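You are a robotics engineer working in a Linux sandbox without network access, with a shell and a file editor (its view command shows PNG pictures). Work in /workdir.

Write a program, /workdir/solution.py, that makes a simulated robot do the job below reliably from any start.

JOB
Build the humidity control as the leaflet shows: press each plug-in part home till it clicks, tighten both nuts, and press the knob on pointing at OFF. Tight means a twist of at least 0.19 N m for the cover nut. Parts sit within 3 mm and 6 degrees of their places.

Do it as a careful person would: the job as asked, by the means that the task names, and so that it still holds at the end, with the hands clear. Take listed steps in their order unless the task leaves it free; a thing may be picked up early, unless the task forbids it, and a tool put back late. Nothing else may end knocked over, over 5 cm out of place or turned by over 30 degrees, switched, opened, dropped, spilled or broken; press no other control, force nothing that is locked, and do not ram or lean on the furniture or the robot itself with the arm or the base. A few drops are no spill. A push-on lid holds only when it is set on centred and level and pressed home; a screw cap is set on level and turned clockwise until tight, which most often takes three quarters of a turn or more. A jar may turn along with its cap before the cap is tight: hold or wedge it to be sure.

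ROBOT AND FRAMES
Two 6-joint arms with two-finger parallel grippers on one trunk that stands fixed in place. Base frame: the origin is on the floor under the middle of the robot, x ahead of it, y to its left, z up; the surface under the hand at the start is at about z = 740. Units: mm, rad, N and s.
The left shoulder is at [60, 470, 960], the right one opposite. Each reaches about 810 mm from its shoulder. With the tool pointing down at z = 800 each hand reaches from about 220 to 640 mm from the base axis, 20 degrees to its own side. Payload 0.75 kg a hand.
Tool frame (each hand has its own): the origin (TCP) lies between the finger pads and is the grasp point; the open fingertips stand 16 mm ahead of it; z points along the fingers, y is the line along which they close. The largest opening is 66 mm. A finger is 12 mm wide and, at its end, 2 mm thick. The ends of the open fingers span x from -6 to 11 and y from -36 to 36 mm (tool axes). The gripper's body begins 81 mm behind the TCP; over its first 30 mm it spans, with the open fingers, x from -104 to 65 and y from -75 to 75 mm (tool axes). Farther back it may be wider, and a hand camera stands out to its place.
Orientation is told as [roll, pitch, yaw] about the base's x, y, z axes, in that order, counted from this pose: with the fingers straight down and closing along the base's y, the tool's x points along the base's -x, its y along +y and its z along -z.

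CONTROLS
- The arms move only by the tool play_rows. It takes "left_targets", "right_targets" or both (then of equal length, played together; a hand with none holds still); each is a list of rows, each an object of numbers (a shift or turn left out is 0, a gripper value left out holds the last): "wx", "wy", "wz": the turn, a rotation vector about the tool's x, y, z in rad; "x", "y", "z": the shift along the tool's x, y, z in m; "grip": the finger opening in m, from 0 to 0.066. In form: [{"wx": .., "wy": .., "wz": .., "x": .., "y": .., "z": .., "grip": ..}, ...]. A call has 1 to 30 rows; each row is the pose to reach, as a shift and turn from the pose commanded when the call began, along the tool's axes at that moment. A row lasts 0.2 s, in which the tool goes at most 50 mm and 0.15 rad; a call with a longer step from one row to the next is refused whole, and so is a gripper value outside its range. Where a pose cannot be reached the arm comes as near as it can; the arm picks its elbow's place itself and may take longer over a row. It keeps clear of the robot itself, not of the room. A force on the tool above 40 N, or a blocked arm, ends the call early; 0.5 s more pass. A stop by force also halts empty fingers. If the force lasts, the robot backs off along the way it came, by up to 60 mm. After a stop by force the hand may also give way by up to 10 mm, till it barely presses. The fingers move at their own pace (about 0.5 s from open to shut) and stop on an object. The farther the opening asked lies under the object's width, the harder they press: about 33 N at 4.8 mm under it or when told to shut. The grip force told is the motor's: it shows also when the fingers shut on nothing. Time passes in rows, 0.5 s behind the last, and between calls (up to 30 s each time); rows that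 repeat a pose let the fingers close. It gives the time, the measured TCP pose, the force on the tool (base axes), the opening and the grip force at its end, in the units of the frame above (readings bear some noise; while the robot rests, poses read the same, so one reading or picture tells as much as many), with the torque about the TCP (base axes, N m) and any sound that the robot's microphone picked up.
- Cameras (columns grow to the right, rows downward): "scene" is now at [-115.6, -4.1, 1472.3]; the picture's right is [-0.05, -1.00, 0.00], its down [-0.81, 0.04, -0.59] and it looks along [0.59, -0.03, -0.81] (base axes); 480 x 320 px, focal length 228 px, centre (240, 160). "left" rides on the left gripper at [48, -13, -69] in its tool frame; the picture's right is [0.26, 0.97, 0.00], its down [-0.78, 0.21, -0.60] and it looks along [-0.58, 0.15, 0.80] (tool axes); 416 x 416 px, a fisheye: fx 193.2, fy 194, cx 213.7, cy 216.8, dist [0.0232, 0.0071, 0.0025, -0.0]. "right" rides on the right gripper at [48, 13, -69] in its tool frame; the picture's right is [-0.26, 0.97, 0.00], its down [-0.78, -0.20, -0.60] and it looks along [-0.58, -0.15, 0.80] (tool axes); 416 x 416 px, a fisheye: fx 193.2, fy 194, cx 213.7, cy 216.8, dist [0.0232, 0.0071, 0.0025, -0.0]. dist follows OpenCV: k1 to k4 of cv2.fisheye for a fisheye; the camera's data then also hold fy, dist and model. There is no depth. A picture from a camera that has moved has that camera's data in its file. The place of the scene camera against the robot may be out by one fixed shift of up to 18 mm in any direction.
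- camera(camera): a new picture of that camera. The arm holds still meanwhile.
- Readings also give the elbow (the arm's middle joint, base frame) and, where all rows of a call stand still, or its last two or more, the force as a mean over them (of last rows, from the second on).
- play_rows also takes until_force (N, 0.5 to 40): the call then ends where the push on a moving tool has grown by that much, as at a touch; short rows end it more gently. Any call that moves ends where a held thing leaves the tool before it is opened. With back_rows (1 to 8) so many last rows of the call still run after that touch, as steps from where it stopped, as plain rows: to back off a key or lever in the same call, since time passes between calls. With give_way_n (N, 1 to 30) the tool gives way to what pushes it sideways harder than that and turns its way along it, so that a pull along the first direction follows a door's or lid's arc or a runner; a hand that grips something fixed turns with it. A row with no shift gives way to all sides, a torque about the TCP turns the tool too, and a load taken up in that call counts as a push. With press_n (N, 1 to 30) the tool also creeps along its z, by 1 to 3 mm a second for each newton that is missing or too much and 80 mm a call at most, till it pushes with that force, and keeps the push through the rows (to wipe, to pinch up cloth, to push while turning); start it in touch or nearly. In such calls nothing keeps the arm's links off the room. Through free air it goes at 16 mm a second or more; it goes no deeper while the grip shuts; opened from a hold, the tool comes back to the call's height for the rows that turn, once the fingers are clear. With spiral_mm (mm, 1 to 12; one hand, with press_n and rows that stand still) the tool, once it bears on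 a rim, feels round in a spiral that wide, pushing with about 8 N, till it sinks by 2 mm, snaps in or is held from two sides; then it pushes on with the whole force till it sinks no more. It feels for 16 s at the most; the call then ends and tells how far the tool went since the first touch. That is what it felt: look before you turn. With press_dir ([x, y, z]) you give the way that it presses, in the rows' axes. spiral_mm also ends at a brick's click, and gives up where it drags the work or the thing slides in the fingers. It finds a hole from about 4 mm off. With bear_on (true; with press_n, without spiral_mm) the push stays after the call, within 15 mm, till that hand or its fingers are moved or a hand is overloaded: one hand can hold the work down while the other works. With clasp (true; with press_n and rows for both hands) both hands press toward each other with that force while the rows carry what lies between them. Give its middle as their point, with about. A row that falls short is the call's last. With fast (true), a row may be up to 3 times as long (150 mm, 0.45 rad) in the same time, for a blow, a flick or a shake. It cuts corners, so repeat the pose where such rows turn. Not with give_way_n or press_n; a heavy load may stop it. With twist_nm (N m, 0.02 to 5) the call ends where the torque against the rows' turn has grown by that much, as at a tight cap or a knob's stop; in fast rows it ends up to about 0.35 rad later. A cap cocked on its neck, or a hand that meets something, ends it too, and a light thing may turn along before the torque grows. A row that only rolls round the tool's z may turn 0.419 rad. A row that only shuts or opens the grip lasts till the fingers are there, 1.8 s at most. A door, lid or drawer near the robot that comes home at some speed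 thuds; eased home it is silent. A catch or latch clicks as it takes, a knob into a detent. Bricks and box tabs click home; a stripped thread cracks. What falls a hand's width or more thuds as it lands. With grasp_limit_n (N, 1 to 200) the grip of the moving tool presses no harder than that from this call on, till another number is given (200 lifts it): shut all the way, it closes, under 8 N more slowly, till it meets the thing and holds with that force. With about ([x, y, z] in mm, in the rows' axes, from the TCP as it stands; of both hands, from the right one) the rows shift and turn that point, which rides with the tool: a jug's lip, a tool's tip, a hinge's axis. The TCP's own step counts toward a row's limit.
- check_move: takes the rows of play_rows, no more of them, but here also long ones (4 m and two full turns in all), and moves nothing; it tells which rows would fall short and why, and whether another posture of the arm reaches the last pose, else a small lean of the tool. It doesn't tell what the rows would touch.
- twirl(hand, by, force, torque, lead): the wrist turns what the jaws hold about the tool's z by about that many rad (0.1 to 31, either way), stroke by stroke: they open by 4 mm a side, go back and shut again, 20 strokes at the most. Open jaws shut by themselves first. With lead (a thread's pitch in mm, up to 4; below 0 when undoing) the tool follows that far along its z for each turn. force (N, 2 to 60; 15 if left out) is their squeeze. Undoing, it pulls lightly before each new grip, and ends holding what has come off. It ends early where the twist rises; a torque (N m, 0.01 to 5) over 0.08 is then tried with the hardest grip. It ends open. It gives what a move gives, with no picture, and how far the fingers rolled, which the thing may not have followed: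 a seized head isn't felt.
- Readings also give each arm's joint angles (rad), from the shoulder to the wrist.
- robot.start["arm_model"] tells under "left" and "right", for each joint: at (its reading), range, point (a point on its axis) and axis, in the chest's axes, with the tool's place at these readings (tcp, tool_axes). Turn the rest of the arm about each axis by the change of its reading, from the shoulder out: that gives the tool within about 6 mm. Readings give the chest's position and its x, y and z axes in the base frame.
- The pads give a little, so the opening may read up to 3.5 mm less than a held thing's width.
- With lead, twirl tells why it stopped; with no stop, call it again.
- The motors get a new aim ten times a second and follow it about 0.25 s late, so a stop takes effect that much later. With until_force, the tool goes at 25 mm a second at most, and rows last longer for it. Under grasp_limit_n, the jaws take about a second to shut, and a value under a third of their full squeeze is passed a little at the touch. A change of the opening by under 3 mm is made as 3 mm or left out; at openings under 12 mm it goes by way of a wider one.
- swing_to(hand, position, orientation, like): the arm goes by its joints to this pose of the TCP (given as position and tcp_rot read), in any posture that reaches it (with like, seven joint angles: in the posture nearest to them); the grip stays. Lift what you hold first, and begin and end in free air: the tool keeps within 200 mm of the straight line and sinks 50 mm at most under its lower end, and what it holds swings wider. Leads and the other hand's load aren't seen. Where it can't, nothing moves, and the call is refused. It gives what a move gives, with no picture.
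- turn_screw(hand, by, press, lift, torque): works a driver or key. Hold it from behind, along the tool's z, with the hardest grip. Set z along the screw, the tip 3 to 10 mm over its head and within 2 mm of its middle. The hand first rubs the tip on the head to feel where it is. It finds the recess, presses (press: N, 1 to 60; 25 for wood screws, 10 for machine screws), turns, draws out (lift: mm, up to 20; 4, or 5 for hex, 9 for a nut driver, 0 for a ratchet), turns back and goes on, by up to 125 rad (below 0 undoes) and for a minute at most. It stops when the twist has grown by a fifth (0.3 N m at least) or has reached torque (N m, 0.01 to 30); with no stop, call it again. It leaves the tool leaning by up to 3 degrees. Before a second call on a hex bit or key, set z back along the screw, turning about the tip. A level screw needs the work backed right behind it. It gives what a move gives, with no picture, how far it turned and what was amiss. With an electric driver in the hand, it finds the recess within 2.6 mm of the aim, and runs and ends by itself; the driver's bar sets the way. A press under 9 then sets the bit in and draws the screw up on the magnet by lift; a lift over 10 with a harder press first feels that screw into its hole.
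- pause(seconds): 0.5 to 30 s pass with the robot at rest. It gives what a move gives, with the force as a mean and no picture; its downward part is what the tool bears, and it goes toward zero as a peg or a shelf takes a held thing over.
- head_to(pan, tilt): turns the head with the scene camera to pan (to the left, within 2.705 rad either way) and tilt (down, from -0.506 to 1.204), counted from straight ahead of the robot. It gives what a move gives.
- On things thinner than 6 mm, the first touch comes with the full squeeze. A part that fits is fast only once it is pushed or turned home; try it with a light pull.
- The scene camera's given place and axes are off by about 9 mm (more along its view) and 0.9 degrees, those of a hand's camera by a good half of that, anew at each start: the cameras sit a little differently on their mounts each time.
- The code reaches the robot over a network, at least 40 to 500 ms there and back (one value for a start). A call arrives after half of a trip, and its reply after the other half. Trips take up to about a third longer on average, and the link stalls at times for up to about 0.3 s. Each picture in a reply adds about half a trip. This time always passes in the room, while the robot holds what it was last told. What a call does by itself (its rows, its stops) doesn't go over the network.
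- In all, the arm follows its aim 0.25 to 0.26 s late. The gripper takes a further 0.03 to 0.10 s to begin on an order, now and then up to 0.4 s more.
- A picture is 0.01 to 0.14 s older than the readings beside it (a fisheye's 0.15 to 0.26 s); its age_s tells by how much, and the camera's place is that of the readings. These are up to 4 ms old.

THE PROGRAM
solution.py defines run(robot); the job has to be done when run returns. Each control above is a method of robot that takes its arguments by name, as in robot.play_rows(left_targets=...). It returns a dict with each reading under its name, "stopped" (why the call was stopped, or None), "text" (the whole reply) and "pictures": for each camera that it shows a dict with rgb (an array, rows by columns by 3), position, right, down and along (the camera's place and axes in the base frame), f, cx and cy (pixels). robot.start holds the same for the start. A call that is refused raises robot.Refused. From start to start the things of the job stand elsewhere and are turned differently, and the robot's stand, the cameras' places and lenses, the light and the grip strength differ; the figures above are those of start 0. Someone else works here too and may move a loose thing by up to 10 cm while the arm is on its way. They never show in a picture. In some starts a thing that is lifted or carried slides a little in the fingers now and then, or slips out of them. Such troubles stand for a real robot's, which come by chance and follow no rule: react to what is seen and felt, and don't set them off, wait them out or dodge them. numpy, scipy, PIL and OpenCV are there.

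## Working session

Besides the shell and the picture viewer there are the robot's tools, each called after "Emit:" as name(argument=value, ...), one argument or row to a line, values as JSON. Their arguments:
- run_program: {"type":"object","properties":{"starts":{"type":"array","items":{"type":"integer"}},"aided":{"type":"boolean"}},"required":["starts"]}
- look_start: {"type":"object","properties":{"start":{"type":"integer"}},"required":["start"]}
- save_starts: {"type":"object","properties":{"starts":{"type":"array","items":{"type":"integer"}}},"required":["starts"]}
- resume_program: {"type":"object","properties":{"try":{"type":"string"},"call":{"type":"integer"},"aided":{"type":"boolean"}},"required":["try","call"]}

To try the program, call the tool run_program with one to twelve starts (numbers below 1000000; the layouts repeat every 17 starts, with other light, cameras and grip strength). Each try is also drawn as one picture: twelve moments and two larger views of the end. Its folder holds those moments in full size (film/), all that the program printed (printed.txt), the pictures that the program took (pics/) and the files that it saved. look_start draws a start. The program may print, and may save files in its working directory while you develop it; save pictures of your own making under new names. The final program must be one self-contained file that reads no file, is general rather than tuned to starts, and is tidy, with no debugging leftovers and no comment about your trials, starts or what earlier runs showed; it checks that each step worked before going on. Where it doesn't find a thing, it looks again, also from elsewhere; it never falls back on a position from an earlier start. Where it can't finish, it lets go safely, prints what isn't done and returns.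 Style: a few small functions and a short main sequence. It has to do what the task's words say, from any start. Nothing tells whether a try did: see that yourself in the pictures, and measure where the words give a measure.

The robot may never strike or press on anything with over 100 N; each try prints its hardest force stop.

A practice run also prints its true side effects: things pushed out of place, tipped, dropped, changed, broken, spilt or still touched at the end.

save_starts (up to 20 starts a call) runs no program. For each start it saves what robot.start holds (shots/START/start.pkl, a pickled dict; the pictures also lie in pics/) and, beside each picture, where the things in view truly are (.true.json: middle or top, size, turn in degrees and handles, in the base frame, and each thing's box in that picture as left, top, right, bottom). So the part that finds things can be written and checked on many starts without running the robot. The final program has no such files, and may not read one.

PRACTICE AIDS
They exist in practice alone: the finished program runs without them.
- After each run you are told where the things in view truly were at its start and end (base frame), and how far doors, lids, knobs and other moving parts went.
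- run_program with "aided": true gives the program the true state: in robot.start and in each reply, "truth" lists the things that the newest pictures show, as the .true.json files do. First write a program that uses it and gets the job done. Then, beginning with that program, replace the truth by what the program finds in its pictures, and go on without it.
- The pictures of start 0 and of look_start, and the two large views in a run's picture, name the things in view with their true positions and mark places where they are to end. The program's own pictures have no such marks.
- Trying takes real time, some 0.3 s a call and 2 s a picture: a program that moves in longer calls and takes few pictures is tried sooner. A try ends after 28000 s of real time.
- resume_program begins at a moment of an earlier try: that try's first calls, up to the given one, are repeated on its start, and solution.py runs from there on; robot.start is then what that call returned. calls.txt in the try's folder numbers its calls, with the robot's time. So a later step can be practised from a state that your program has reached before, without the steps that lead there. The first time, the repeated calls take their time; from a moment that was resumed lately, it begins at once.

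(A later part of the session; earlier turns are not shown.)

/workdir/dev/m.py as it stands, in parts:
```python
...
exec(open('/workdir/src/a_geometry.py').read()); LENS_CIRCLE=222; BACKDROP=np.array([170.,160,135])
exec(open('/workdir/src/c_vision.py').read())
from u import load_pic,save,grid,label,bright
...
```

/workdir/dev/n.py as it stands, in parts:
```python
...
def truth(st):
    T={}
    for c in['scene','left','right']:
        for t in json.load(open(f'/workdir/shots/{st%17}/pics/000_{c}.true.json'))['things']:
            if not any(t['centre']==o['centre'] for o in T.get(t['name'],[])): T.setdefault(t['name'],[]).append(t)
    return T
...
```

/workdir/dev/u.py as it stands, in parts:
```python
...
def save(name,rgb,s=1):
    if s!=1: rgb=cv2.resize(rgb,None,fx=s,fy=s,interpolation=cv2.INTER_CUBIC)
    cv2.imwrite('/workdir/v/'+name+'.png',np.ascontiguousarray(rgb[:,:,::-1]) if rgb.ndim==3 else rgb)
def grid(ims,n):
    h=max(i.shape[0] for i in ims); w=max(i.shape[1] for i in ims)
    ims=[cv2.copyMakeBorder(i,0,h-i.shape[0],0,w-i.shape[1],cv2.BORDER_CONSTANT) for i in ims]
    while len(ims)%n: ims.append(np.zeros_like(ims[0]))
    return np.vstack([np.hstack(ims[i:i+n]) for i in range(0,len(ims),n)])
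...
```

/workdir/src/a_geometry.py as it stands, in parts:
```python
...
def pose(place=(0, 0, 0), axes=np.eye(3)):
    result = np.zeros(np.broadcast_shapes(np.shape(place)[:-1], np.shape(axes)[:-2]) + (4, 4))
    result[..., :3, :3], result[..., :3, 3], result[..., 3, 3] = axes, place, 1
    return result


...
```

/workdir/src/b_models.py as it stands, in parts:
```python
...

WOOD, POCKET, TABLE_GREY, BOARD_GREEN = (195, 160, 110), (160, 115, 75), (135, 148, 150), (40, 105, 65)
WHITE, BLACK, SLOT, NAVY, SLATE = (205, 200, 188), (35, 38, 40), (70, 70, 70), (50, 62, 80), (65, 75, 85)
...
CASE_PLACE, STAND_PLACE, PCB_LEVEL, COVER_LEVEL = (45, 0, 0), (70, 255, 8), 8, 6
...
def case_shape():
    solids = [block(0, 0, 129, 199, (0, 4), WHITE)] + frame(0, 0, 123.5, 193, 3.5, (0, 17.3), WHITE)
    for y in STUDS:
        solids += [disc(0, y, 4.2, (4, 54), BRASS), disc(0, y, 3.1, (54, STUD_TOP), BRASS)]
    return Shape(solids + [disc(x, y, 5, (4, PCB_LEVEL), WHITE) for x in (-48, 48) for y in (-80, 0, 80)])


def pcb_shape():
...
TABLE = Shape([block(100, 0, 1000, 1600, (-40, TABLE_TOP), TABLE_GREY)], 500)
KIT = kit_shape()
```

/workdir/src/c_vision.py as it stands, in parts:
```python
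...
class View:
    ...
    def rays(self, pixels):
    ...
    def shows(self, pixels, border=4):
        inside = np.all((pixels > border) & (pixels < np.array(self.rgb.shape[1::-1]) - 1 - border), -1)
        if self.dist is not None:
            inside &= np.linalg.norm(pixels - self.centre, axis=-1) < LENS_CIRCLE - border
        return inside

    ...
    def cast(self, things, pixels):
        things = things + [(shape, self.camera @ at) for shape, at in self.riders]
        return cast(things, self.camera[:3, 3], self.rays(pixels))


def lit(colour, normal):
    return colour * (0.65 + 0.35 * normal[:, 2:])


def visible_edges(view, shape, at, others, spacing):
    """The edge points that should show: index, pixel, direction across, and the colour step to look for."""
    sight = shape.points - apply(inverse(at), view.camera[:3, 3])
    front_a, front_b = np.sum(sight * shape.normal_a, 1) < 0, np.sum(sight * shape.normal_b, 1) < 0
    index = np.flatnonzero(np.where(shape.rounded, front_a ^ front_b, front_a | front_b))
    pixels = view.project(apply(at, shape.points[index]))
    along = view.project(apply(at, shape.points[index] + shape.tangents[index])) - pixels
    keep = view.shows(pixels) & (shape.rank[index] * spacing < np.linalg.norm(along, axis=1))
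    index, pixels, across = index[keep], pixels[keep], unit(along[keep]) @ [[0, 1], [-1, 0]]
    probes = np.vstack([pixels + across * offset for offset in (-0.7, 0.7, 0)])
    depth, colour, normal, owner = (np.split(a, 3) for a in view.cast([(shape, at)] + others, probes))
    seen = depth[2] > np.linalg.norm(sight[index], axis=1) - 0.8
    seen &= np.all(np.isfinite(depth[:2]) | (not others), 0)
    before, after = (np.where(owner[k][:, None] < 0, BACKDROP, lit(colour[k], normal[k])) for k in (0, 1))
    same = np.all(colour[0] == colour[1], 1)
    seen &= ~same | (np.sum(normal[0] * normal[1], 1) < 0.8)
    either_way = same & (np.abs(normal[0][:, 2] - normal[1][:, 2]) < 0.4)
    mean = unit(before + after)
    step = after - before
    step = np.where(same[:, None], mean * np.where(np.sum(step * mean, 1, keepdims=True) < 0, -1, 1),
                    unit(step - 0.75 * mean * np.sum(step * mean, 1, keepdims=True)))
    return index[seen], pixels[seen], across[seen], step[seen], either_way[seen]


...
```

```bash
cd /workdir; python - <<'E'
s=open('/workdir/src/b_models.py').read()
old=s[s.index('WOOD, POCKET'):s.index('BACKDROP')]
new='''WOOD, POCKET, TABLE_GREY, BOARD_GREEN = (190, 160, 113), (164, 124, 85), (140, 149, 148), (44, 92, 58)
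WHITE, BLACK, SLOT, NAVY, SLATE = (220, 214, 200), (45, 46, 43), (65, 65, 62), (60, 69, 78), (68, 77, 84)
STEEL, BRASS, YELLOW = (140, 136, 132), (175, 138, 58), (228, 190, 52)
RED, PURPLE, GREEN, ORANGE = (205, 62, 54), (135, 84, 162), (80, 170, 98), (245, 142, 62)
BLUE, GREY = (62, 113, 184), (168, 171, 174)
'''
open('/workdir/src/b_models.py','w').write(s.replace(old,new))
s=open('/workdir/src/c_vision.py').read()
s=s.replace("return colour * (0.65 + 0.35 * normal[:, 2:])","return colour * (0.5 + 0.5 * np.maximum(normal[:, 2:], -0.4))")
open('/workdir/src/c_vision.py','w').write(s)
E
cd dev; cat > t25.py <<'E'
from n import *
W=pickle.load(open('W7.pkl','rb')); CASE,PCB=case_shape(),pcb_shape()
th=[(KIT,np.eye(4)),(CASE,pose(CASE_PLACE)),(PCB,pose(STAND_PLACE)),(TABLE,np.eye(4))]
def mismatch(rgb,colour,gain,flat=False):
    shade=np.geomspace(.3,1.35,22)[:,None]; warm=np.array([1.1,1,.86])**np.clip((.85-shade)*3,0,1.5)
    tones=[colour*shade,colour*shade*warm]+[colour*shade[13:20]+w for w in((15,) if flat else(15,30,45))]
    tones=np.float32(np.log(np.minimum(np.vstack(tones)*gain,255)+40)); p=np.log(rgb.reshape(-1,3)+40)
    f=lambda a:a-.7*a.mean(1,keepdims=True)
    p,tones=f(p),f(tones)
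    d=(np.sum(tones**2,1)-2*p@tones.T).min(1)+np.sum(p**2,1)
    return np.sqrt(np.maximum(d,0)).reshape(rgb.shape[:-1])/.025
px=np.stack(np.meshgrid(np.arange(.5,416,2),np.arange(.5,416,2)),-1).reshape(-1,2); ims=[]
for st,k in[(0,40),(4,3),(7,50),(15,38),(15,12),(7,14)]:
    T=truth(st); c0=np.array([-60,-120 if k>35 else 150,150])
    v=sorted([v for v in W[st] if v.camera[2,2]<-.8],key=lambda v:np.linalg.norm(v.camera[:3,3]-c0))[0]; t=time.time()
    d,c,n,o=v.cast(th,px); P=v.camera[:3,3]+v.rays(px)*np.where(np.isfinite(d),d,1e4)[:,None]
    ok=v.shows(px)&(np.abs(P[:,0])<240)&(np.abs(P[:,1])<480)&(o<4)&(o>=0); m=ok&np.all(c==WOOD,1)
    gain=np.median(v.smooth[::2,::2].reshape(-1,3)[m],0)/WOOD
    bg=np.full((416,416),4.,np.float32); up=lambda m:cv2.resize(np.uint8(m).reshape(208,208),(416,416),interpolation=0)
    for a in np.unique(c[ok],axis=0):
        m=cv2.dilate(up(np.all(c==a,1)),np.ones((3,3)))>0; bg[m]=np.minimum(bg[m],mismatch(v.smooth[m],a,gain,True))
    C=np.array([WHITE,GREY,SLATE,BRASS,YELLOW,RED,PURPLE,GREEN,ORANGE,BLUE]); D=np.array([mismatch(v.smooth,a,gain) for a in C])
    L=np.clip((bg-D.min(0)-.5)/2,0,1)*up(ok); print(time.time()-t,gain)
    ims+=[v.rgb.astype(np.uint8)[:330],(C[D.argmin(0)]*L[...,None]+(1-L[...,None])*(0,0,0)).astype(np.uint8)[:330]]
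save('a',grid(ims,4))
E
time python t25.py
```

```text
0.580225944519043 [0.91 0.91 0.9 ]
0.5105693340301514 [0.75 0.71 0.7 ]
0.46169018745422363 [0.97 0.94 0.87]
0.4803750514984131 [1.03 1.08 1.1 ]
0.5042335987091064 [1.01 0.99 0.94]
0.49187445640563965 [0.91 0.88 0.82]
real	0m5.118s
user	0m6.358s
sys	0m1.886s
```

View /workdir/v/a.png

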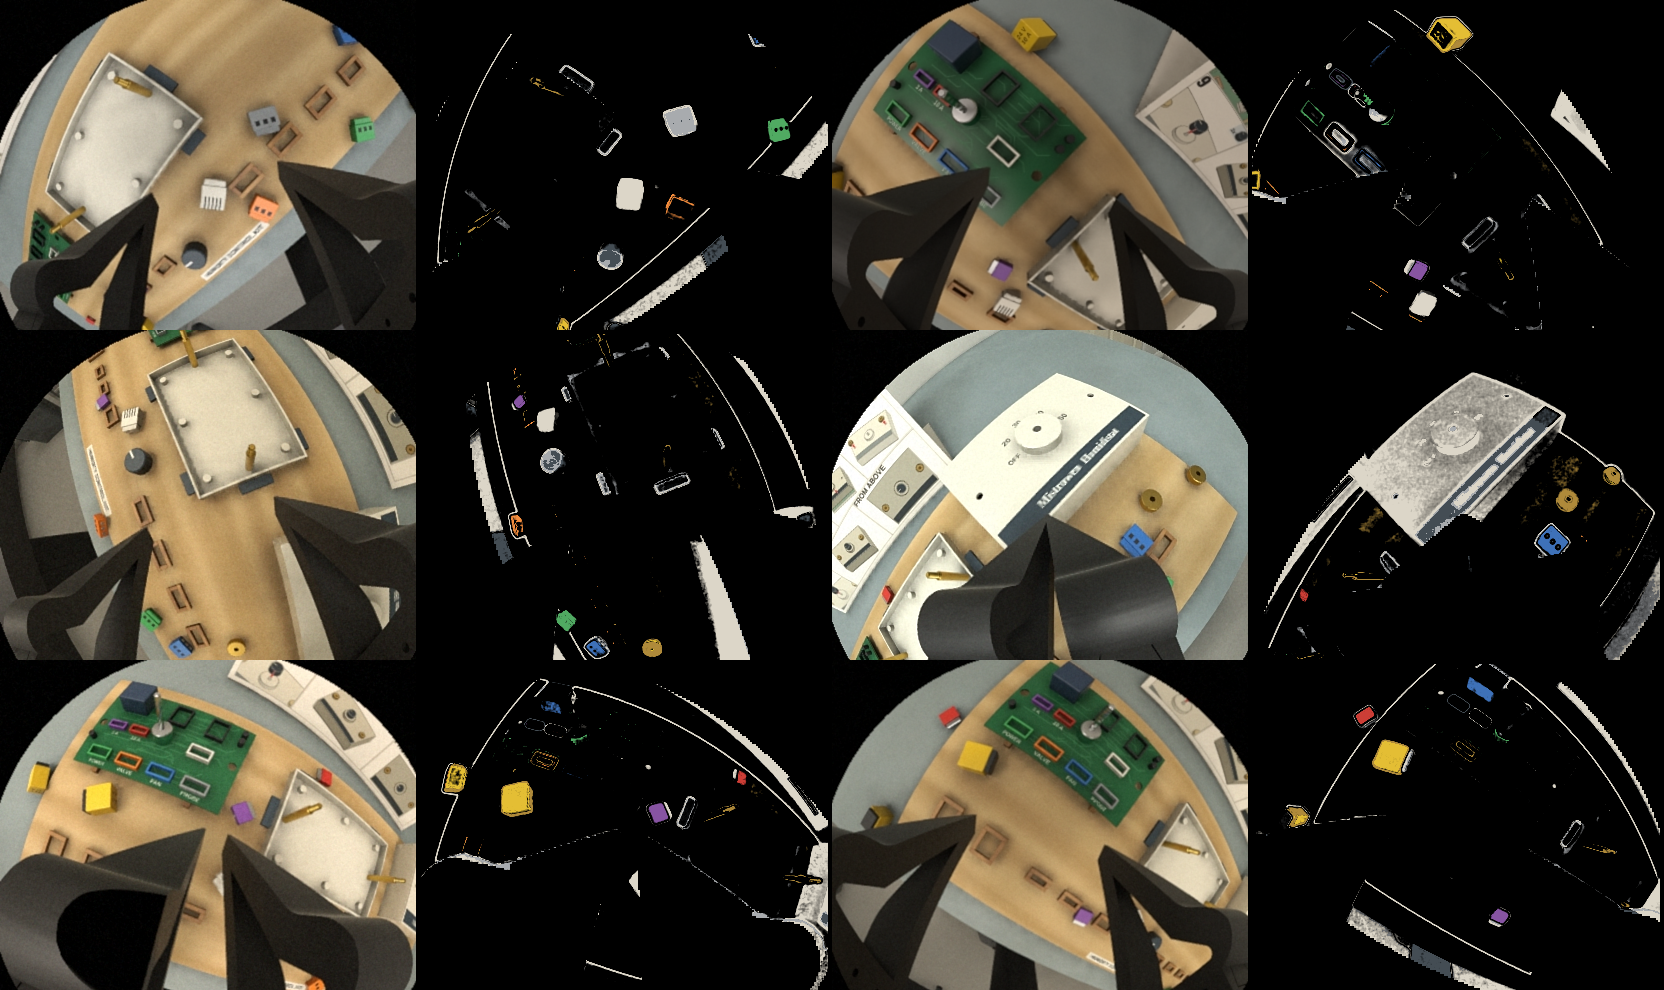

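```bash
cd /workdir; ls; ls src dev runs; cat src/a_geometry.py src/b_models.py
```

```text
dev
pics
runs
shots
solution.py
src
start0
truth_all.txt
v
dev:
S.pkl
V5.pkl
W7.pkl
cal.pkl
fing.pkl
fing2.pkl
k.py
kit.pkl
loc.pkl
m.py
n.py
pcbP.pkl
poses7.pkl
t1.py
t10.py
t11.py
t12.py
t13.py
t14.py
t15.py
t16.py
t17.py
t18.py
t19.py
t2.py
t20.py
t21.py
t22.py
t23.py
t24.py
t25.py
t3.py
t4.py
t5.py
t6.py
t7.py
t8.py
t9.py
u.py

runs:
002_start3
003_start0
005_start0
006_start0
007_start0
007_start15
007_start4
007_start7

src:
a_geometry.py
b_models.py
c_vision.py
d_kinematics.py
import itertools

import cv2
import numpy as np
from scipy.spatial import ConvexHull
from scipy.spatial.transform import Rotation

X, Y, Z = np.eye(3)


# ---------------------------------------------------------------- poses (4 x 4 matrices, mm)

def unit(v):
    return v / np.maximum(np.linalg.norm(v, axis=-1, keepdims=True), 1e-12)


def turn(vector):
    return Rotation.from_rotvec(np.array(vector, float)).as_matrix()


def turn_vector(matrix):
    return Rotation.from_matrix(matrix).as_rotvec()


def pose(place=(0, 0, 0), axes=np.eye(3)):
    result = np.zeros(np.broadcast_shapes(np.shape(place)[:-1], np.shape(axes)[:-2]) + (4, 4))
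    result[..., :3, :3], result[..., :3, 3], result[..., 3, 3] = axes, place, 1
    return result


def inverse(p):
    back = np.swapaxes(p[..., :3, :3], -1, -2)
    return pose(-(back @ p[..., :3, 3:])[..., 0], back)


def apply(p, points):
    points = np.asarray(points, float)
    return points @ np.swapaxes(p[..., :3, :3], -1, -2) + (p[..., None, :3, 3] if points.ndim > 1 else p[..., :3, 3])


def shifted(p, shift):
    return pose(shift) @ p


def twisted(p, twist, pivot=None):
    """The pose turned by twist[3:] about the pivot (its own origin if none) and shifted by twist[:3]."""
    pivot = p[:3, 3] if pivot is None else pivot
    axes = turn(twist[3:])
    return pose(pivot - axes @ pivot + twist[:3], axes) @ p


def difference(goal, p):
    """The twist that takes p to the goal."""
    axes = goal[..., :3, :3] @ np.swapaxes(p[..., :3, :3], -1, -2)
    return np.concatenate([goal[..., :3, 3] - p[..., :3, 3], turn_vector(axes)], -1)


def distance(a, b):
    """How far two poses are apart, in mm and in degrees."""
    twist = difference(a, b)
    return np.linalg.norm(twist[..., :3], axis=-1), np.degrees(np.linalg.norm(twist[..., 3:], axis=-1))


def heading(vector):
    return np.arctan2(vector[1], vector[0])


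def spread(mm, degrees):
    """Information matrix of a pose that is known this well; each figure is one value or one per axis."""
    return np.diag(np.r_[np.broadcast_to(mm, 3), np.radians(np.broadcast_to(degrees, 3))] ** -2.0)


# ---------------------------------------------------------------- shapes made of convex solids

def box(x, y, z, colour):
    return np.array(list(itertools.product(x, y, z)), float), colour


def block(x, y, depth, width, z, colour):
    return box((x - depth / 2, x + depth / 2), (y - width / 2, y + width / 2), z, colour)


def disc(x, y, radius, z, colour, sides=16):
    angles = np.arange(sides) * 2 * np.pi / sides
    return np.array([(x + radius * np.cos(a), y + radius * np.sin(a), h) for h in z for a in angles]), colour


def frame(x, y, depth, width, wall, z, colour):
    """Four walls round a rectangular opening."""
    return ([block(x + s * (depth + wall) / 2, y, wall, width + 2 * wall, z, colour) for s in (-1, 1)]
            + [block(x, y + s * (width + wall) / 2, depth, wall, z, colour) for s in (-1, 1)])


class Shape:
    """Coloured convex solids, with points along their edges."""

    def __init__(self, solids, step=1.0):
        self.solids = solids
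        self.colours = np.array([colour for _, colour in solids], float)
        self.corners = np.vstack([points for points, _ in solids])
        self.middles = np.array([(points.min(0) + points.max(0)) / 2 for points, _ in solids])
        self.radii = np.array([np.linalg.norm(p - m, axis=1).max() for (p, _), m in zip(solids, self.middles)])
        faces, edges, first = [], [], 0
        for points, _ in solids:
            planes, sides = self._hull(points)
            faces.append(planes)
            edges += [(first + a, first + b, n, m) for a, b, n, m in sides]
            first += len(points)
        self.is_box = np.array([len(planes) <= 6 for planes in faces])
        self.planes = np.tile(np.float32([0, 0, 0, -1]), (len(faces), max(map(len, faces)), 1))
        for i, planes in enumerate(faces):
            self.planes[i, :len(planes)] = planes
        self._sample(*map(np.array, zip(*edges)), step)

    @staticmethod
    def _hull(points):
        hull = ConvexHull(points)
        alike = np.abs(hull.equations[:, None] - hull.equations).max(2) < 1e-4
        face = alike.argmax(1)
        sides = [(*np.delete(hull.simplices[i], k), hull.equations[i, :3], hull.equations[j, :3])
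                 for i in range(len(face)) for k, j in enumerate(hull.neighbors[i]) if i < j and face[i] != face[j]]
        return hull.equations[np.unique(face)], sides

    def _sample(self, start, end, normal_a, normal_b, step):
        length = np.linalg.norm(self.corners[end] - self.corners[start], axis=1)
        count = np.round(length / step + 0.1).astype(int)
        edge = np.repeat(np.arange(len(count)), count)
        self.fraction = (np.arange(len(edge)) - np.repeat(np.cumsum(count) - count, count) + 0.5) / count[edge]
        self.start, self.end = start[edge], end[edge]
        along = self.corners[self.end] - self.corners[self.start]
        self.points = self.corners[self.start] + along * self.fraction[:, None]
        self.tangents = along / count[edge, None]
        self.normal_a, self.normal_b = normal_a[edge], normal_b[edge]
        self.rounded = np.sum(self.normal_a * self.normal_b, 1) > 0.85
        self.rank = np.arange(len(edge)) * 0.618034 % 1

    def cast(self, origin, rays):
        """Distance, colour and normal of what each ray meets first (distance inf if nothing)."""
        to_middle = self.middles - origin
        along = np.float32(rays) @ np.float32(to_middle.T)
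        outside = np.sum(to_middle ** 2, 1) - self.radii ** 2
        ray, solid = np.nonzero(along > np.where(outside > 0, np.sqrt(np.abs(outside)), -np.inf))
        depth, normals = np.full(len(ray), np.inf), np.zeros((len(ray), 3))
        height = np.float32(self.planes[..., :3] @ origin + self.planes[..., 3])
        for group, count in ((self.is_box[solid], 6), (~self.is_box[solid], self.planes.shape[1])):
            facing = self.planes[solid[group], :count, :3]
            slope = np.einsum("nkj,nj->nk", facing, np.float32(rays[ray[group]]))
            reach = -height[solid[group], :count] / np.where(slope == 0, 1e-9, slope)
            entries = np.where(slope < 0, reach, -np.inf)
            entry, leave = entries.max(1), np.where(slope >= 0, reach, np.inf).min(1)
            depth[group] = np.where((entry <= leave) & (entry > 0), entry, np.inf)
            normals[group] = facing[np.arange(len(entry)), entries.argmax(1)]
        nearest = np.full(len(rays), np.inf)
        np.minimum.at(nearest, ray, depth)
        won = np.isfinite(depth) & (depth == nearest[ray])
        colour, normal = np.zeros((len(rays), 3)), np.zeros((len(rays), 3))
        colour[ray[won]], normal[ray[won]] = self.colours[solid[won]], normals[won]
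        return nearest, colour, normal


def cast(things, origin, rays):
    """Distance, colour, normal and index of the first of the (shape, pose) pairs that each ray meets."""
    depth, owner = np.full(len(rays), np.inf), np.full(len(rays), -1)
    colour, normal = np.zeros((len(rays), 3)), np.zeros((len(rays), 3))
    for i, (shape, at) in enumerate(things):
        d, c, n = shape.cast(apply(inverse(at), origin), rays @ at[:3, :3])
        nearer = d < depth
        depth[nearer], colour[nearer], normal[nearer], owner[nearer] = d[nearer], c[nearer], n[nearer] @ at[:3, :3].T, i
    return depth, colour, normal, owner


# ---------------------------------------------------------------- the kit and the gripper, as measured
# The working frame has its origin on top of the kit board's middle, x away from the robot and y to the left.
# Every part has its origin at the middle of its underside, and these same axes once it is fitted.

WOOD, POCKET, TABLE_GREY, BOARD_GREEN = (190, 160, 113), (164, 124, 85), (140, 149, 148), (44, 92, 58)
WHITE, BLACK, SLOT, NAVY, SLATE = (220, 214, 200), (45, 46, 43), (65, 65, 62), (60, 69, 78), (68, 77, 84)
STEEL, BRASS, YELLOW = (140, 136, 132), (175, 138, 58), (228, 190, 52)
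RED, PURPLE, GREEN, ORANGE = (205, 62, 54), (135, 84, 162), (80, 170, 98), (245, 142, 62)
BLUE, GREY = (62, 113, 184), (168, 171, 174)
BACKDROP = np.array([170.0, 160.0, 135.0])
LENS_CIRCLE = 222

TABLE_TOP, BOARD_SIZE, LEAFLET_FROM = -12, (320, 760), 215
CASE_PLACE, STAND_PLACE, PCB_LEVEL, COVER_LEVEL = (45, 0, 0), (70, 255, 8), 8, 6
STUDS, STUD_TOP, SOCKET_RIM, COVER_TOP, KNOB_LEVEL = (86, -86), 71, 8, 52, 62
FOOT, FINGERTIP, PAD_MIDDLE = 6, 15, 3.7

FUSE, SENSOR, RELAY, PLUG = (9, 22, 24), (14, 26, 32), (28, 22, 35), (13, 28, 26)
PLUG_INS = [("red fuse", FUSE, RED, (-2, 30)), ("purple fuse", FUSE, PURPLE, (-2, 60)),
            ("sensor", SENSOR, WHITE, (-4, -48)),
            ("first relay", RELAY, YELLOW, (36, -5)), ("second relay", RELAY, YELLOW, (36, -52)),
            ("green plug", PLUG, GREEN, (-43, 60)), ("orange plug", PLUG, ORANGE, (-43, 20)),
            ("blue plug", PLUG, BLUE, (-43, -20)), ("grey plug", PLUG, GREY, (-43, -60))]
POCKETS = [(325, RELAY), (265, RELAY), (195, FUSE), (145, FUSE), (80, SENSOR),
           (-80, PLUG), (-140, PLUG), (-200, PLUG), (-260, PLUG)]


def kit_shape():
    solids = [block(0, 0, *BOARD_SIZE, (TABLE_TOP, 0), WOOD), block(-148.8, 0, 12.5, 120, (0, 0.1), WHITE)]
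    for y, (depth, width, _) in POCKETS:
        solids += frame(-95, y, depth - 2.3, width - 2.3, 5.2, (0, 6), POCKET)
    for side in (-1, 1):
        solids.append(block(CASE_PLACE[0], side * 106.3, 39.5, 11.8, (0, 5.5), NAVY))
        solids += [block(CASE_PLACE[0] + end * 71.4, side * 74.5, 11.8, 27.5, (0, 5.5), NAVY) for end in (-1, 1)]
    return Shape(solids)


def case_shape():
    solids = [block(0, 0, 129, 199, (0, 4), WHITE)] + frame(0, 0, 123.5, 193, 3.5, (0, 17.3), WHITE)
    for y in STUDS:
        solids += [disc(0, y, 4.2, (4, 54), BRASS), disc(0, y, 3.1, (54, STUD_TOP), BRASS)]
    return Shape(solids + [disc(x, y, 5, (4, PCB_LEVEL), WHITE) for x in (-48, 48) for y in (-80, 0, 80)])


def pcb_shape():
    solids = [block(0, 0, 120, 190, (0, 2), BOARD_GREEN), block(37, 52, 29, 35, (2, 28), NAVY),
              disc(0, 0, 11, (2, 19.5), STEEL), disc(0, 0, 3, (19.5, 72), STEEL)]
    for _, size, colour, (x, y) in PLUG_INS:
        solids += frame(x, y, size[0] - 3.5, size[1] - 3.5, 2.4, (2, SOCKET_RIM), BLACK if size == RELAY else colour)
    solids += [disc(0, y, 4.8, (2, 2.05), SLOT) for y in STUDS]
    return Shape(solids + [disc(x, y, 4, (2, 12), BLACK) for x, y in ((-24, 84), (32, -83.5), (45, -83.5))])


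def plug_in_shape(size, colour):
    depth, width, height = size
    foot_colour = {FUSE: STEEL, RELAY: BLACK}.get(size, colour)
    foot = np.vstack([block(0, 0, depth - 4 - 2 * cut, width - 4 - 2 * cut, (1 - cut, FOOT), colour)[0] for cut in (0, 1)])
    solids = [block(0, 0, depth - 0.35, width - 0.35, (FOOT + 0.2, height - 0.15), colour), (foot, foot_colour)]
    if size == PLUG:
        solids += [block(0, y, depth - 0.3, 4.5, (10.3, 14.8), SLOT) for y in (-8, 0, 8)]
    if size == SENSOR:
        solids += [block(0, y, depth - 0.3, 1.6, (18, height - 0.1), SLOT) for y in (-8, -4, 0, 4, 8)]
    return Shape(solids, 0.5)


def cover_shape():
    top = (COVER_TOP, COVER_TOP + 0.05)
    return Shape([block(0, 0, 138, 208, (0, COVER_TOP), WHITE), disc(0, 0, 24.3, (COVER_TOP, 63.2), WHITE, 24),
                  disc(0, 0, 4.1, (63, 63.25), BLACK, 12), block(-55, 0, 22, 200, top, NAVY)]
                 + [disc(0, y, 3.6, top, BLACK, 12) for y in STUDS])


def nut_shape():
    return Shape([disc(0, 0, 12.35, (3, 12.7), BRASS, 24), disc(0, 0, 7.3, (0, 3), BRASS),
                  disc(0, 0, 3.2, (-0.05, 12.75), BLACK, 12)], 0.5)


def knob_shape():
    return Shape([disc(0, 0, 15.6, (0, 19.8), SLATE, 24), box((-1.4, 1.4), (3, 15.2), (19.8, 19.9), WHITE)], 0.5)


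def finger_solids(opening):
    """The wedges, and the knuckles behind them, in the tool's frame."""
    tip = [(x, y, FINGERTIP) for x in (-1.3, 8.7) for y in (0, 1.3)]
    wedge = np.array(tip + [(18.2, 5, -35), (18.4, 23.2, -35), (-26, 7, -55), (-26, 23, -55)])
    roll = disc(15.4, -48.5, 9.7, (5.3, 29.7), BLACK)[0][:, [0, 2, 1]]
    foot = box((-22, 16.2), (5.9, 29), (-85, -52), BLACK)[0]
    return [[((points + Y * opening / 2) * (1, side, 1), BLACK) for points in group for side in (-1, 1)]
            for group in ([wedge], [roll, foot])]


def palm_solids(camera):
    """The rail, the motor, the wrist and the two camera housings, in the tool's frame."""
    return [box((-32, 22), (-76, 76), (-108, -81), BLACK), disc(0, 0, 48, (-225, -108), BLACK),
            box((-106, -30), (-24, 24), (-145, -92), BLACK), box((20, 67), camera[1] + np.array([-18, 18]), (-104, -62), BLACK)]


TABLE = Shape([block(100, 0, 1000, 1600, (-40, TABLE_TOP), TABLE_GREY)], 500)
KIT = kit_shape()
```

```bash
cd /workdir; cat src/c_vision.py src/d_kinematics.py; cat dev/n.py
```

```text
# ---------------------------------------------------------------- pictures, and fitting shapes to their edges

class View:
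    """A picture with its lens, the camera's pose, and what hides parts of it (in the camera's frame)."""

    def __init__(self, picture):
        self.rgb = np.float32(picture["rgb"])
        self.smooth = cv2.GaussianBlur(self.rgb, (0, 0), 0.6)
        self.focal = np.array([picture["f"], picture.get("fy", picture["f"])])
        self.centre = np.array([picture["cx"], picture["cy"]])
        self.dist = picture["dist"] if picture.get("model") == "fisheye" else None
        axes = np.array([picture["right"], picture["down"], picture["along"]]).T
        self.camera = pose(picture["position"], Rotation.from_matrix(axes).as_matrix())
        self.riders = []

    def _bulge(self, angle):
        return 1 + angle ** 2 * np.polyval(self.dist[::-1], angle ** 2)

    def project(self, points):
        local = apply(inverse(self.camera), points)
        if self.dist is None:
            scale = 1 / np.maximum(local[..., 2], 1e-3)
        else:
            radius = np.maximum(np.hypot(local[..., 0], local[..., 1]), 1e-9)
            angle = np.arctan2(radius, local[..., 2])
            scale = angle * self._bulge(angle) / radius
        return self.centre + self.focal * local[..., :2] * scale[..., None]

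    def rays(self, pixels):
        flat = (pixels - self.centre) / self.focal
        if self.dist is None:
            return unit(np.c_[flat, np.ones(len(flat))]) @ self.camera[:3, :3].T
        angle = radius = np.maximum(np.linalg.norm(flat, axis=1), 1e-9)
        for _ in range(5):
            angle = radius / self._bulge(angle)
        return np.c_[flat * (np.sin(angle) / radius)[:, None], np.cos(angle)] @ self.camera[:3, :3].T

    def shows(self, pixels, border=4):
        inside = np.all((pixels > border) & (pixels < np.array(self.rgb.shape[1::-1]) - 1 - border), -1)
        if self.dist is not None:
            inside &= np.linalg.norm(pixels - self.centre, axis=-1) < LENS_CIRCLE - border
        return inside

    def colours(self, pixels):
        return cv2.remap(self.smooth, np.float32(pixels), None, cv2.INTER_LINEAR, borderMode=cv2.BORDER_REPLICATE)

    def cast(self, things, pixels):
        things = things + [(shape, self.camera @ at) for shape, at in self.riders]
        return cast(things, self.camera[:3, 3], self.rays(pixels))


def lit(colour, normal):
    return colour * (0.5 + 0.5 * np.maximum(normal[:, 2:], -0.4))


def visible_edges(view, shape, at, others, spacing):
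    """The edge points that should show: index, pixel, direction across, and the colour step to look for."""
    sight = shape.points - apply(inverse(at), view.camera[:3, 3])
    front_a, front_b = np.sum(sight * shape.normal_a, 1) < 0, np.sum(sight * shape.normal_b, 1) < 0
    index = np.flatnonzero(np.where(shape.rounded, front_a ^ front_b, front_a | front_b))
    pixels = view.project(apply(at, shape.points[index]))
    along = view.project(apply(at, shape.points[index] + shape.tangents[index])) - pixels
    keep = view.shows(pixels) & (shape.rank[index] * spacing < np.linalg.norm(along, axis=1))
    index, pixels, across = index[keep], pixels[keep], unit(along[keep]) @ [[0, 1], [-1, 0]]
    probes = np.vstack([pixels + across * offset for offset in (-0.7, 0.7, 0)])
    depth, colour, normal, owner = (np.split(a, 3) for a in view.cast([(shape, at)] + others, probes))
    seen = depth[2] > np.linalg.norm(sight[index], axis=1) - 0.8
    seen &= np.all(np.isfinite(depth[:2]) | (not others), 0)
    before, after = (np.where(owner[k][:, None] < 0, BACKDROP, lit(colour[k], normal[k])) for k in (0, 1))
    same = np.all(colour[0] == colour[1], 1)
    seen &= ~same | (np.sum(normal[0] * normal[1], 1) < 0.8)
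    either_way = same & (np.abs(normal[0][:, 2] - normal[1][:, 2]) < 0.4)
    mean = unit(before + after)
    step = after - before
    step = np.where(same[:, None], mean * np.where(np.sum(step * mean, 1, keepdims=True) < 0, -1, 1),
                    unit(step - 0.75 * mean * np.sum(step * mean, 1, keepdims=True)))
    return index[seen], pixels[seen], across[seen], step[seen], either_way[seen]


def edge_offsets(view, pixels, across, step, either_way, reach):
    """The three clearest colour steps across each edge point: how far off (px) and how clear (0 to 1)."""
    offsets = np.arange(-reach - 1, reach + 1.1, 0.5)
    line = pixels[:, None] + across[:, None] * offsets[:, None]
    beside = (across @ [[0, 1], [-1, 0]])[:, None]
    profile = np.einsum("nsc,nc->ns", sum(view.colours(line + k * beside) for k in (-1, 0, 1)) / 3, step)
    slope = profile[:, 2:] - profile[:, :-2]
    slope = np.where(either_way[:, None], np.abs(slope), slope)
    left, middle, right = slope[:, :-2], slope[:, 1:-1], slope[:, 2:]
    peaks = np.where((middle > left) & (middle >= right) & view.shows(line[:, 2:-2], 2), np.maximum(middle, 0), 0)
    places = offsets[2:-2] + 0.25 * (right - left) / np.maximum(2 * middle - left - right, 1e-6)
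    best = np.argsort(-peaks, 1)[:, :3 + int(reach) // 8]
    peaks = np.take_along_axis(peaks, best, 1)
    clear = peaks ** 2 / (peaks ** 2 + 3.0 ** 2 + 0.25 * peaks[:, :1] ** 2) * 1.25
    return np.where(peaks > 0, np.take_along_axis(places, best, 1), 0), clear


def edge_evidence(views, group, others, pivot, reach, spacing):
    """For the edge points of all views: their motion (px) per twist of the group, offsets and clearness."""
    found = []
    for view, (shape, at) in itertools.product(views, group):
        rest = others + [member for member in group if member[1] is not at]
        index, pixels, across, step, either_way = visible_edges(view, shape, at, rest, spacing)
        if len(index):
            points = apply(at, shape.points[index])
            slide = np.stack([np.sum((view.project(points + 0.01 * axis) - pixels) * across, 1) / 0.01
                              for axis in (X, Y, Z)], 1)
            found.append((np.c_[slide, np.cross(points - pivot, slide)],
                          *edge_offsets(view, pixels, across, step, either_way, reach)))
    return [np.vstack(column) for column in zip(*found)]


def agreement(offsets, clear, moved, width):
    return clear * np.exp(-0.5 * ((offsets - moved[..., None]) / width) ** 2)


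def best_guess(motion, offsets, clear, prior, drift, width):
    """The twist, of many drawn from the prior, under which most edge points fall on colour steps."""
    draws = np.random.default_rng(0).standard_normal((600, 6)) @ np.linalg.cholesky(np.linalg.inv(prior)).T
    draws[0] = drift
    some = slice(None, None, 1 + len(motion) // 400)
    votes = agreement(offsets[some], clear[some], (draws - drift) @ motion[some].T, width).max(2).sum(1)
    return draws[votes.argmax()] - drift


class Fit:
    """The small motion that best lays the edges of a group of (shape, pose) pairs on the views, and how well."""

    def __init__(self, views, group, others, prior, reach, pivot, spacing=2.5):
        self.motion, self.score, self.count, self.information = np.eye(4), 0.0, 0, np.zeros((6, 6))
        drift = np.zeros(6)
        for r in [r for r in (reach, reach / 2, reach / 4, reach / 8) if r > 3.5] + [3, 2]:
            moved = [(shape, self.motion @ at) for shape, at in group]
            evidence = edge_evidence(views, moved, others, pivot + drift[:3], round(r), spacing)
            if not evidence:
                break
            twist = best_guess(*evidence, prior, drift, r / 5) if r == reach and r > 7 else np.zeros(6)
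            twist = self._settle(*evidence, prior, drift, twist, np.geomspace(r / 2.5, max(r / 8, 0.6), 10))
            self.motion = twisted(self.motion, twist, pivot + drift[:3])
            drift = drift + twist
        self.pose = self.motion @ group[0][1]

    def _settle(self, motion, offsets, clear, prior, drift, twist, widths):
        for width in widths:
            moved = motion @ twist
            match = agreement(offsets, clear, moved, width)
            share = match / (match.sum(1, keepdims=True) + 0.3)
            trust = 1 / (max(width, 0.6) ** 2 * (1 + len(motion) / 150))
            self.information = trust * (motion.T * share.sum(1)) @ motion
            pull = trust * motion.T @ np.sum(share * (offsets - moved[:, None]), 1)
            twist = twist + np.linalg.solve(self.information + prior, pull - prior @ (drift + twist))
        self.score, self.count = agreement(offsets, clear, motion @ twist, 0.8).max(1).mean(), len(motion)
        return twist


def locate(view, group, others, prior, reach, tries=1):
    """Set the view's camera to where the group's edges say it is."""
    expected, fits = view.camera, []
    draws = np.random.default_rng(1).multivariate_normal(np.zeros(6), np.linalg.inv(prior), tries)
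    for draw in draws * (np.arange(tries) > 0)[:, None]:
        view.camera = twisted(expected, draw)
        fit = Fit([view], group, others, prior, reach, view.camera[:3, 3])
        fits.append((fit, inverse(fit.motion) @ view.camera))
        if fit.score > 0.6:
            break
    fit, camera = max(fits, key=lambda pair: pair[0].score)
    view.camera = camera if fit.score > 0.45 else expected
    return fit


# ---------------------------------------------------------------- an arm's joints, and how it differs from its readings

UPPER_ARM, FOREARM, HAND, ELBOW_SET = 305.8, 300.0, 199.7, 0.1963
LOWEST = np.array([-3.054, -1.815, 0.25, -3.054, 0.2, -3.054])
HIGHEST = np.array([3.054, 1.2217, 3.107, 3.054, 2.199, 3.054])


def about(axis, angles):
    angles = np.asarray(angles)
    return turn(np.outer(angles, axis)).reshape(*angles.shape, 3, 3)


def forward(sign, joints):
    """Tool poses in the robot's frame for rows of joint angles; sign is 1 for the right arm, -1 for the left."""
    waist, shoulder, elbow, forearm, wrist, roll = np.moveaxis(joints, -1, 0)
    swung = about(Z, sign * waist)
    upper, lower = swung @ about(Y, shoulder + ELBOW_SET), swung @ about(Y, shoulder + elbow)
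    axes = lower @ about(Z, sign * forearm) @ about(Y, wrist) @ about(Z, sign * roll)
    reach = UPPER_ARM * upper[..., 2] + FOREARM * lower[..., 2] + HAND * axes[..., 2]
    return pose(reach + (60, -470 * sign, 960), axes)


def backward(sign, tools):
    """Joint angles for tool poses in the robot's frame; out of reach, the elbow's angle is out of its range."""
    axes = tools[..., :3, :3]
    x, y, z = np.moveaxis(tools[..., :3, 3] - HAND * axes[..., 2] - (60, -470 * sign, 960), -1, 0)
    span = np.sqrt(x * x + y * y + z * z)
    waist = np.arctan2(y, x)
    lift = np.arccos(np.clip((UPPER_ARM ** 2 + span ** 2 - FOREARM ** 2) / (2 * UPPER_ARM * span), -1, 1))
    bend = np.arccos(np.clip((span ** 2 - UPPER_ARM ** 2 - FOREARM ** 2) / (2 * UPPER_ARM * FOREARM), -1, 1))
    upper = np.arctan2(np.hypot(x, y), z) - lift
    cos, sin = np.cos(waist)[..., None], np.sin(waist)[..., None]
    out, side = cos * axes[..., 0, :] + sin * axes[..., 1, :], cos * axes[..., 1, :] - sin * axes[..., 0, :]
    cos, sin = np.cos(upper + bend)[..., None], np.sin(upper + bend)[..., None]
    below, along = cos * out - sin * axes[..., 2, :], sin * out + cos * axes[..., 2, :]
    return np.stack([sign * waist, upper - ELBOW_SET, bend + ELBOW_SET, sign * np.arctan2(side[..., 2], below[..., 2]),
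                     np.arccos(np.clip(along[..., 2], -1, 1)), sign * np.arctan2(along[..., 1], -along[..., 0])], -1)


def slack(joints):
    """How far the joint nearest to an end of its range is from that end."""
    return np.minimum(joints - LOWEST, HIGHEST - joints).min(-1)


class Calibration:
    """An arm's true place against the kit board, its joint offsets and its camera's seat, learnt from pictures."""

    def __init__(self, sign, base, mount):
        self.sign, self.given_base, self.given_mount = sign, base, mount
        self.prior = np.r_[12, 12, 8, 0.01, 0.01, 0.02, 0.01, 0.01, 0.015, 0.06, 0.04, 0.06,
                           5, 5, 5, 0.007, 0.007, 0.007] ** -2.0
        self.values, self.covariance = np.zeros(18), np.diag(1 / self.prior)
        self.sightings = []
        self.base, self.offsets, self.mount = self._unpack(self.values)

    def _unpack(self, values):
        return twisted(self.given_base, values[:6], np.zeros(3)), values[6:12], twisted(self.given_mount, values[12:])

    def tool(self, joints):
        return self.base @ forward(self.sign, joints + self.offsets)

    def joints(self, tools):
        return backward(self.sign, inverse(self.base) @ tools) - self.offsets

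    def _cameras(self, values, joints):
        """Camera poses: against the kit board for a row of joint angles, against the fingers for a row of NaN."""
        base, offsets, mount = self._unpack(values)
        tools = base @ forward(self.sign, np.nan_to_num(joints) + offsets)
        return np.where(np.isnan(joints[:, :1, None]), mount, tools @ mount)

    def _linear(self, joints):
        cameras = self._cameras(self.values, joints)
        nudged = [difference(self._cameras(self.values + 1e-5 * step, joints), cameras) for step in np.eye(18)]
        return cameras, np.stack(nudged, -1) / 1e-5

    def expect(self, joints):
        """The camera's pose at these joint angles, and the information matrix of that."""
        cameras, slopes = self._linear(joints[None])
        return cameras[0], np.linalg.inv(slopes[0] @ self.covariance @ slopes[0].T + np.linalg.inv(spread(0.5, 0.12)))

    def learn(self, joints, camera, information):
        trust = np.linalg.inv(np.linalg.inv(information + spread(100, 30)) + np.linalg.inv(spread(0.4, 0.1)))
        self.sightings.append((joints, camera, trust))
        joints, seen, trust = map(np.array, zip(*self.sightings))
        for first in (True, False, False):
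            cameras, slopes = self._linear(joints)
            misses = difference(seen, cameras)
            weights = 1 / (1 + np.einsum("ni,nij,nj->n", misses, trust, misses) / 20)
            weights[-1] = 1 if first else weights[-1]
            pulls = weights[:, None, None] * slopes.transpose(0, 2, 1) @ trust
            self.covariance = np.linalg.inv((pulls @ slopes).sum(0) + np.diag(self.prior))
            self.values = self.values + self.covariance @ (np.einsum("nki,ni->k", pulls, misses) - self.prior * self.values)
        self.base, self.offsets, self.mount = self._unpack(self.values)
"final-style code plus dev helpers"
import glob,pickle,json,time
for f in sorted(glob.glob('/workdir/src/[a-y]_*.py')): exec(compile(open(f).read(),f,'exec'))
from u import load_pic,save,grid,label,bright
import u
np.set_printoptions(precision=2,suppress=True,linewidth=170)
def truth(st):
    T={}
    for c in['scene','left','right']:
        for t in json.load(open(f'/workdir/shots/{st%17}/pics/000_{c}.true.json'))['things']:
            if not any(t['centre']==o['centre'] for o in T.get(t['name'],[])): T.setdefault(t['name'],[]).append(t)
    return T
def kit_of(st): return np.array([*truth(st)['control kit board'][0]['centre'][:2],752])
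def as_pic(v):
    return dict(rgb=v.rgb.astype(np.uint8),position=v.camera[:3,3],right=v.camera[:3,0],down=v.camera[:3,1],along=v.camera[:3,2],f=v.focal[0],fy=v.focal[1],cx=v.centre[0],cy=v.centre[1],dist=v.dist,model='fisheye' if v.dist is not None else None)
def draw(view,things,s=2,others=[],sp=3):
    im=np.ascontiguousarray(cv2.resize(view.rgb,None,fx=s,fy=s,interpolation=cv2.INTER_CUBIC).clip(0,255).astype(np.uint8))
    for sh,at in things:
        i,px,ac,st,ew=visible_edges(view,sh,at,[t for t in things+others if t[1] is not at],sp)
        for p in px: cv2.circle(im,tuple(np.round(((p+.5)*s-.5)*8).astype(int)),6,(255,0,255),-1,cv2.LINE_AA,3)
    return im
def overlay(v,things,c,half,n=260):
    w=View(u.virt(as_pic(v),c,half,n)); im=np.ascontiguousarray(w.rgb.clip(0,255).astype(np.uint8))
    for s,at in things:
        i,px,ac,st,ew=visible_edges(v,s,at,[],1.2)
        for p in w.project(apply(at,s.points[i])): cv2.circle(im,tuple(np.round(np.clip(p,-99,999)*8).astype(int)),5,(255,0,255),-1,cv2.LINE_AA,3)
    return im
STARTS=list(range(17))+[17,20,34,1000]
```

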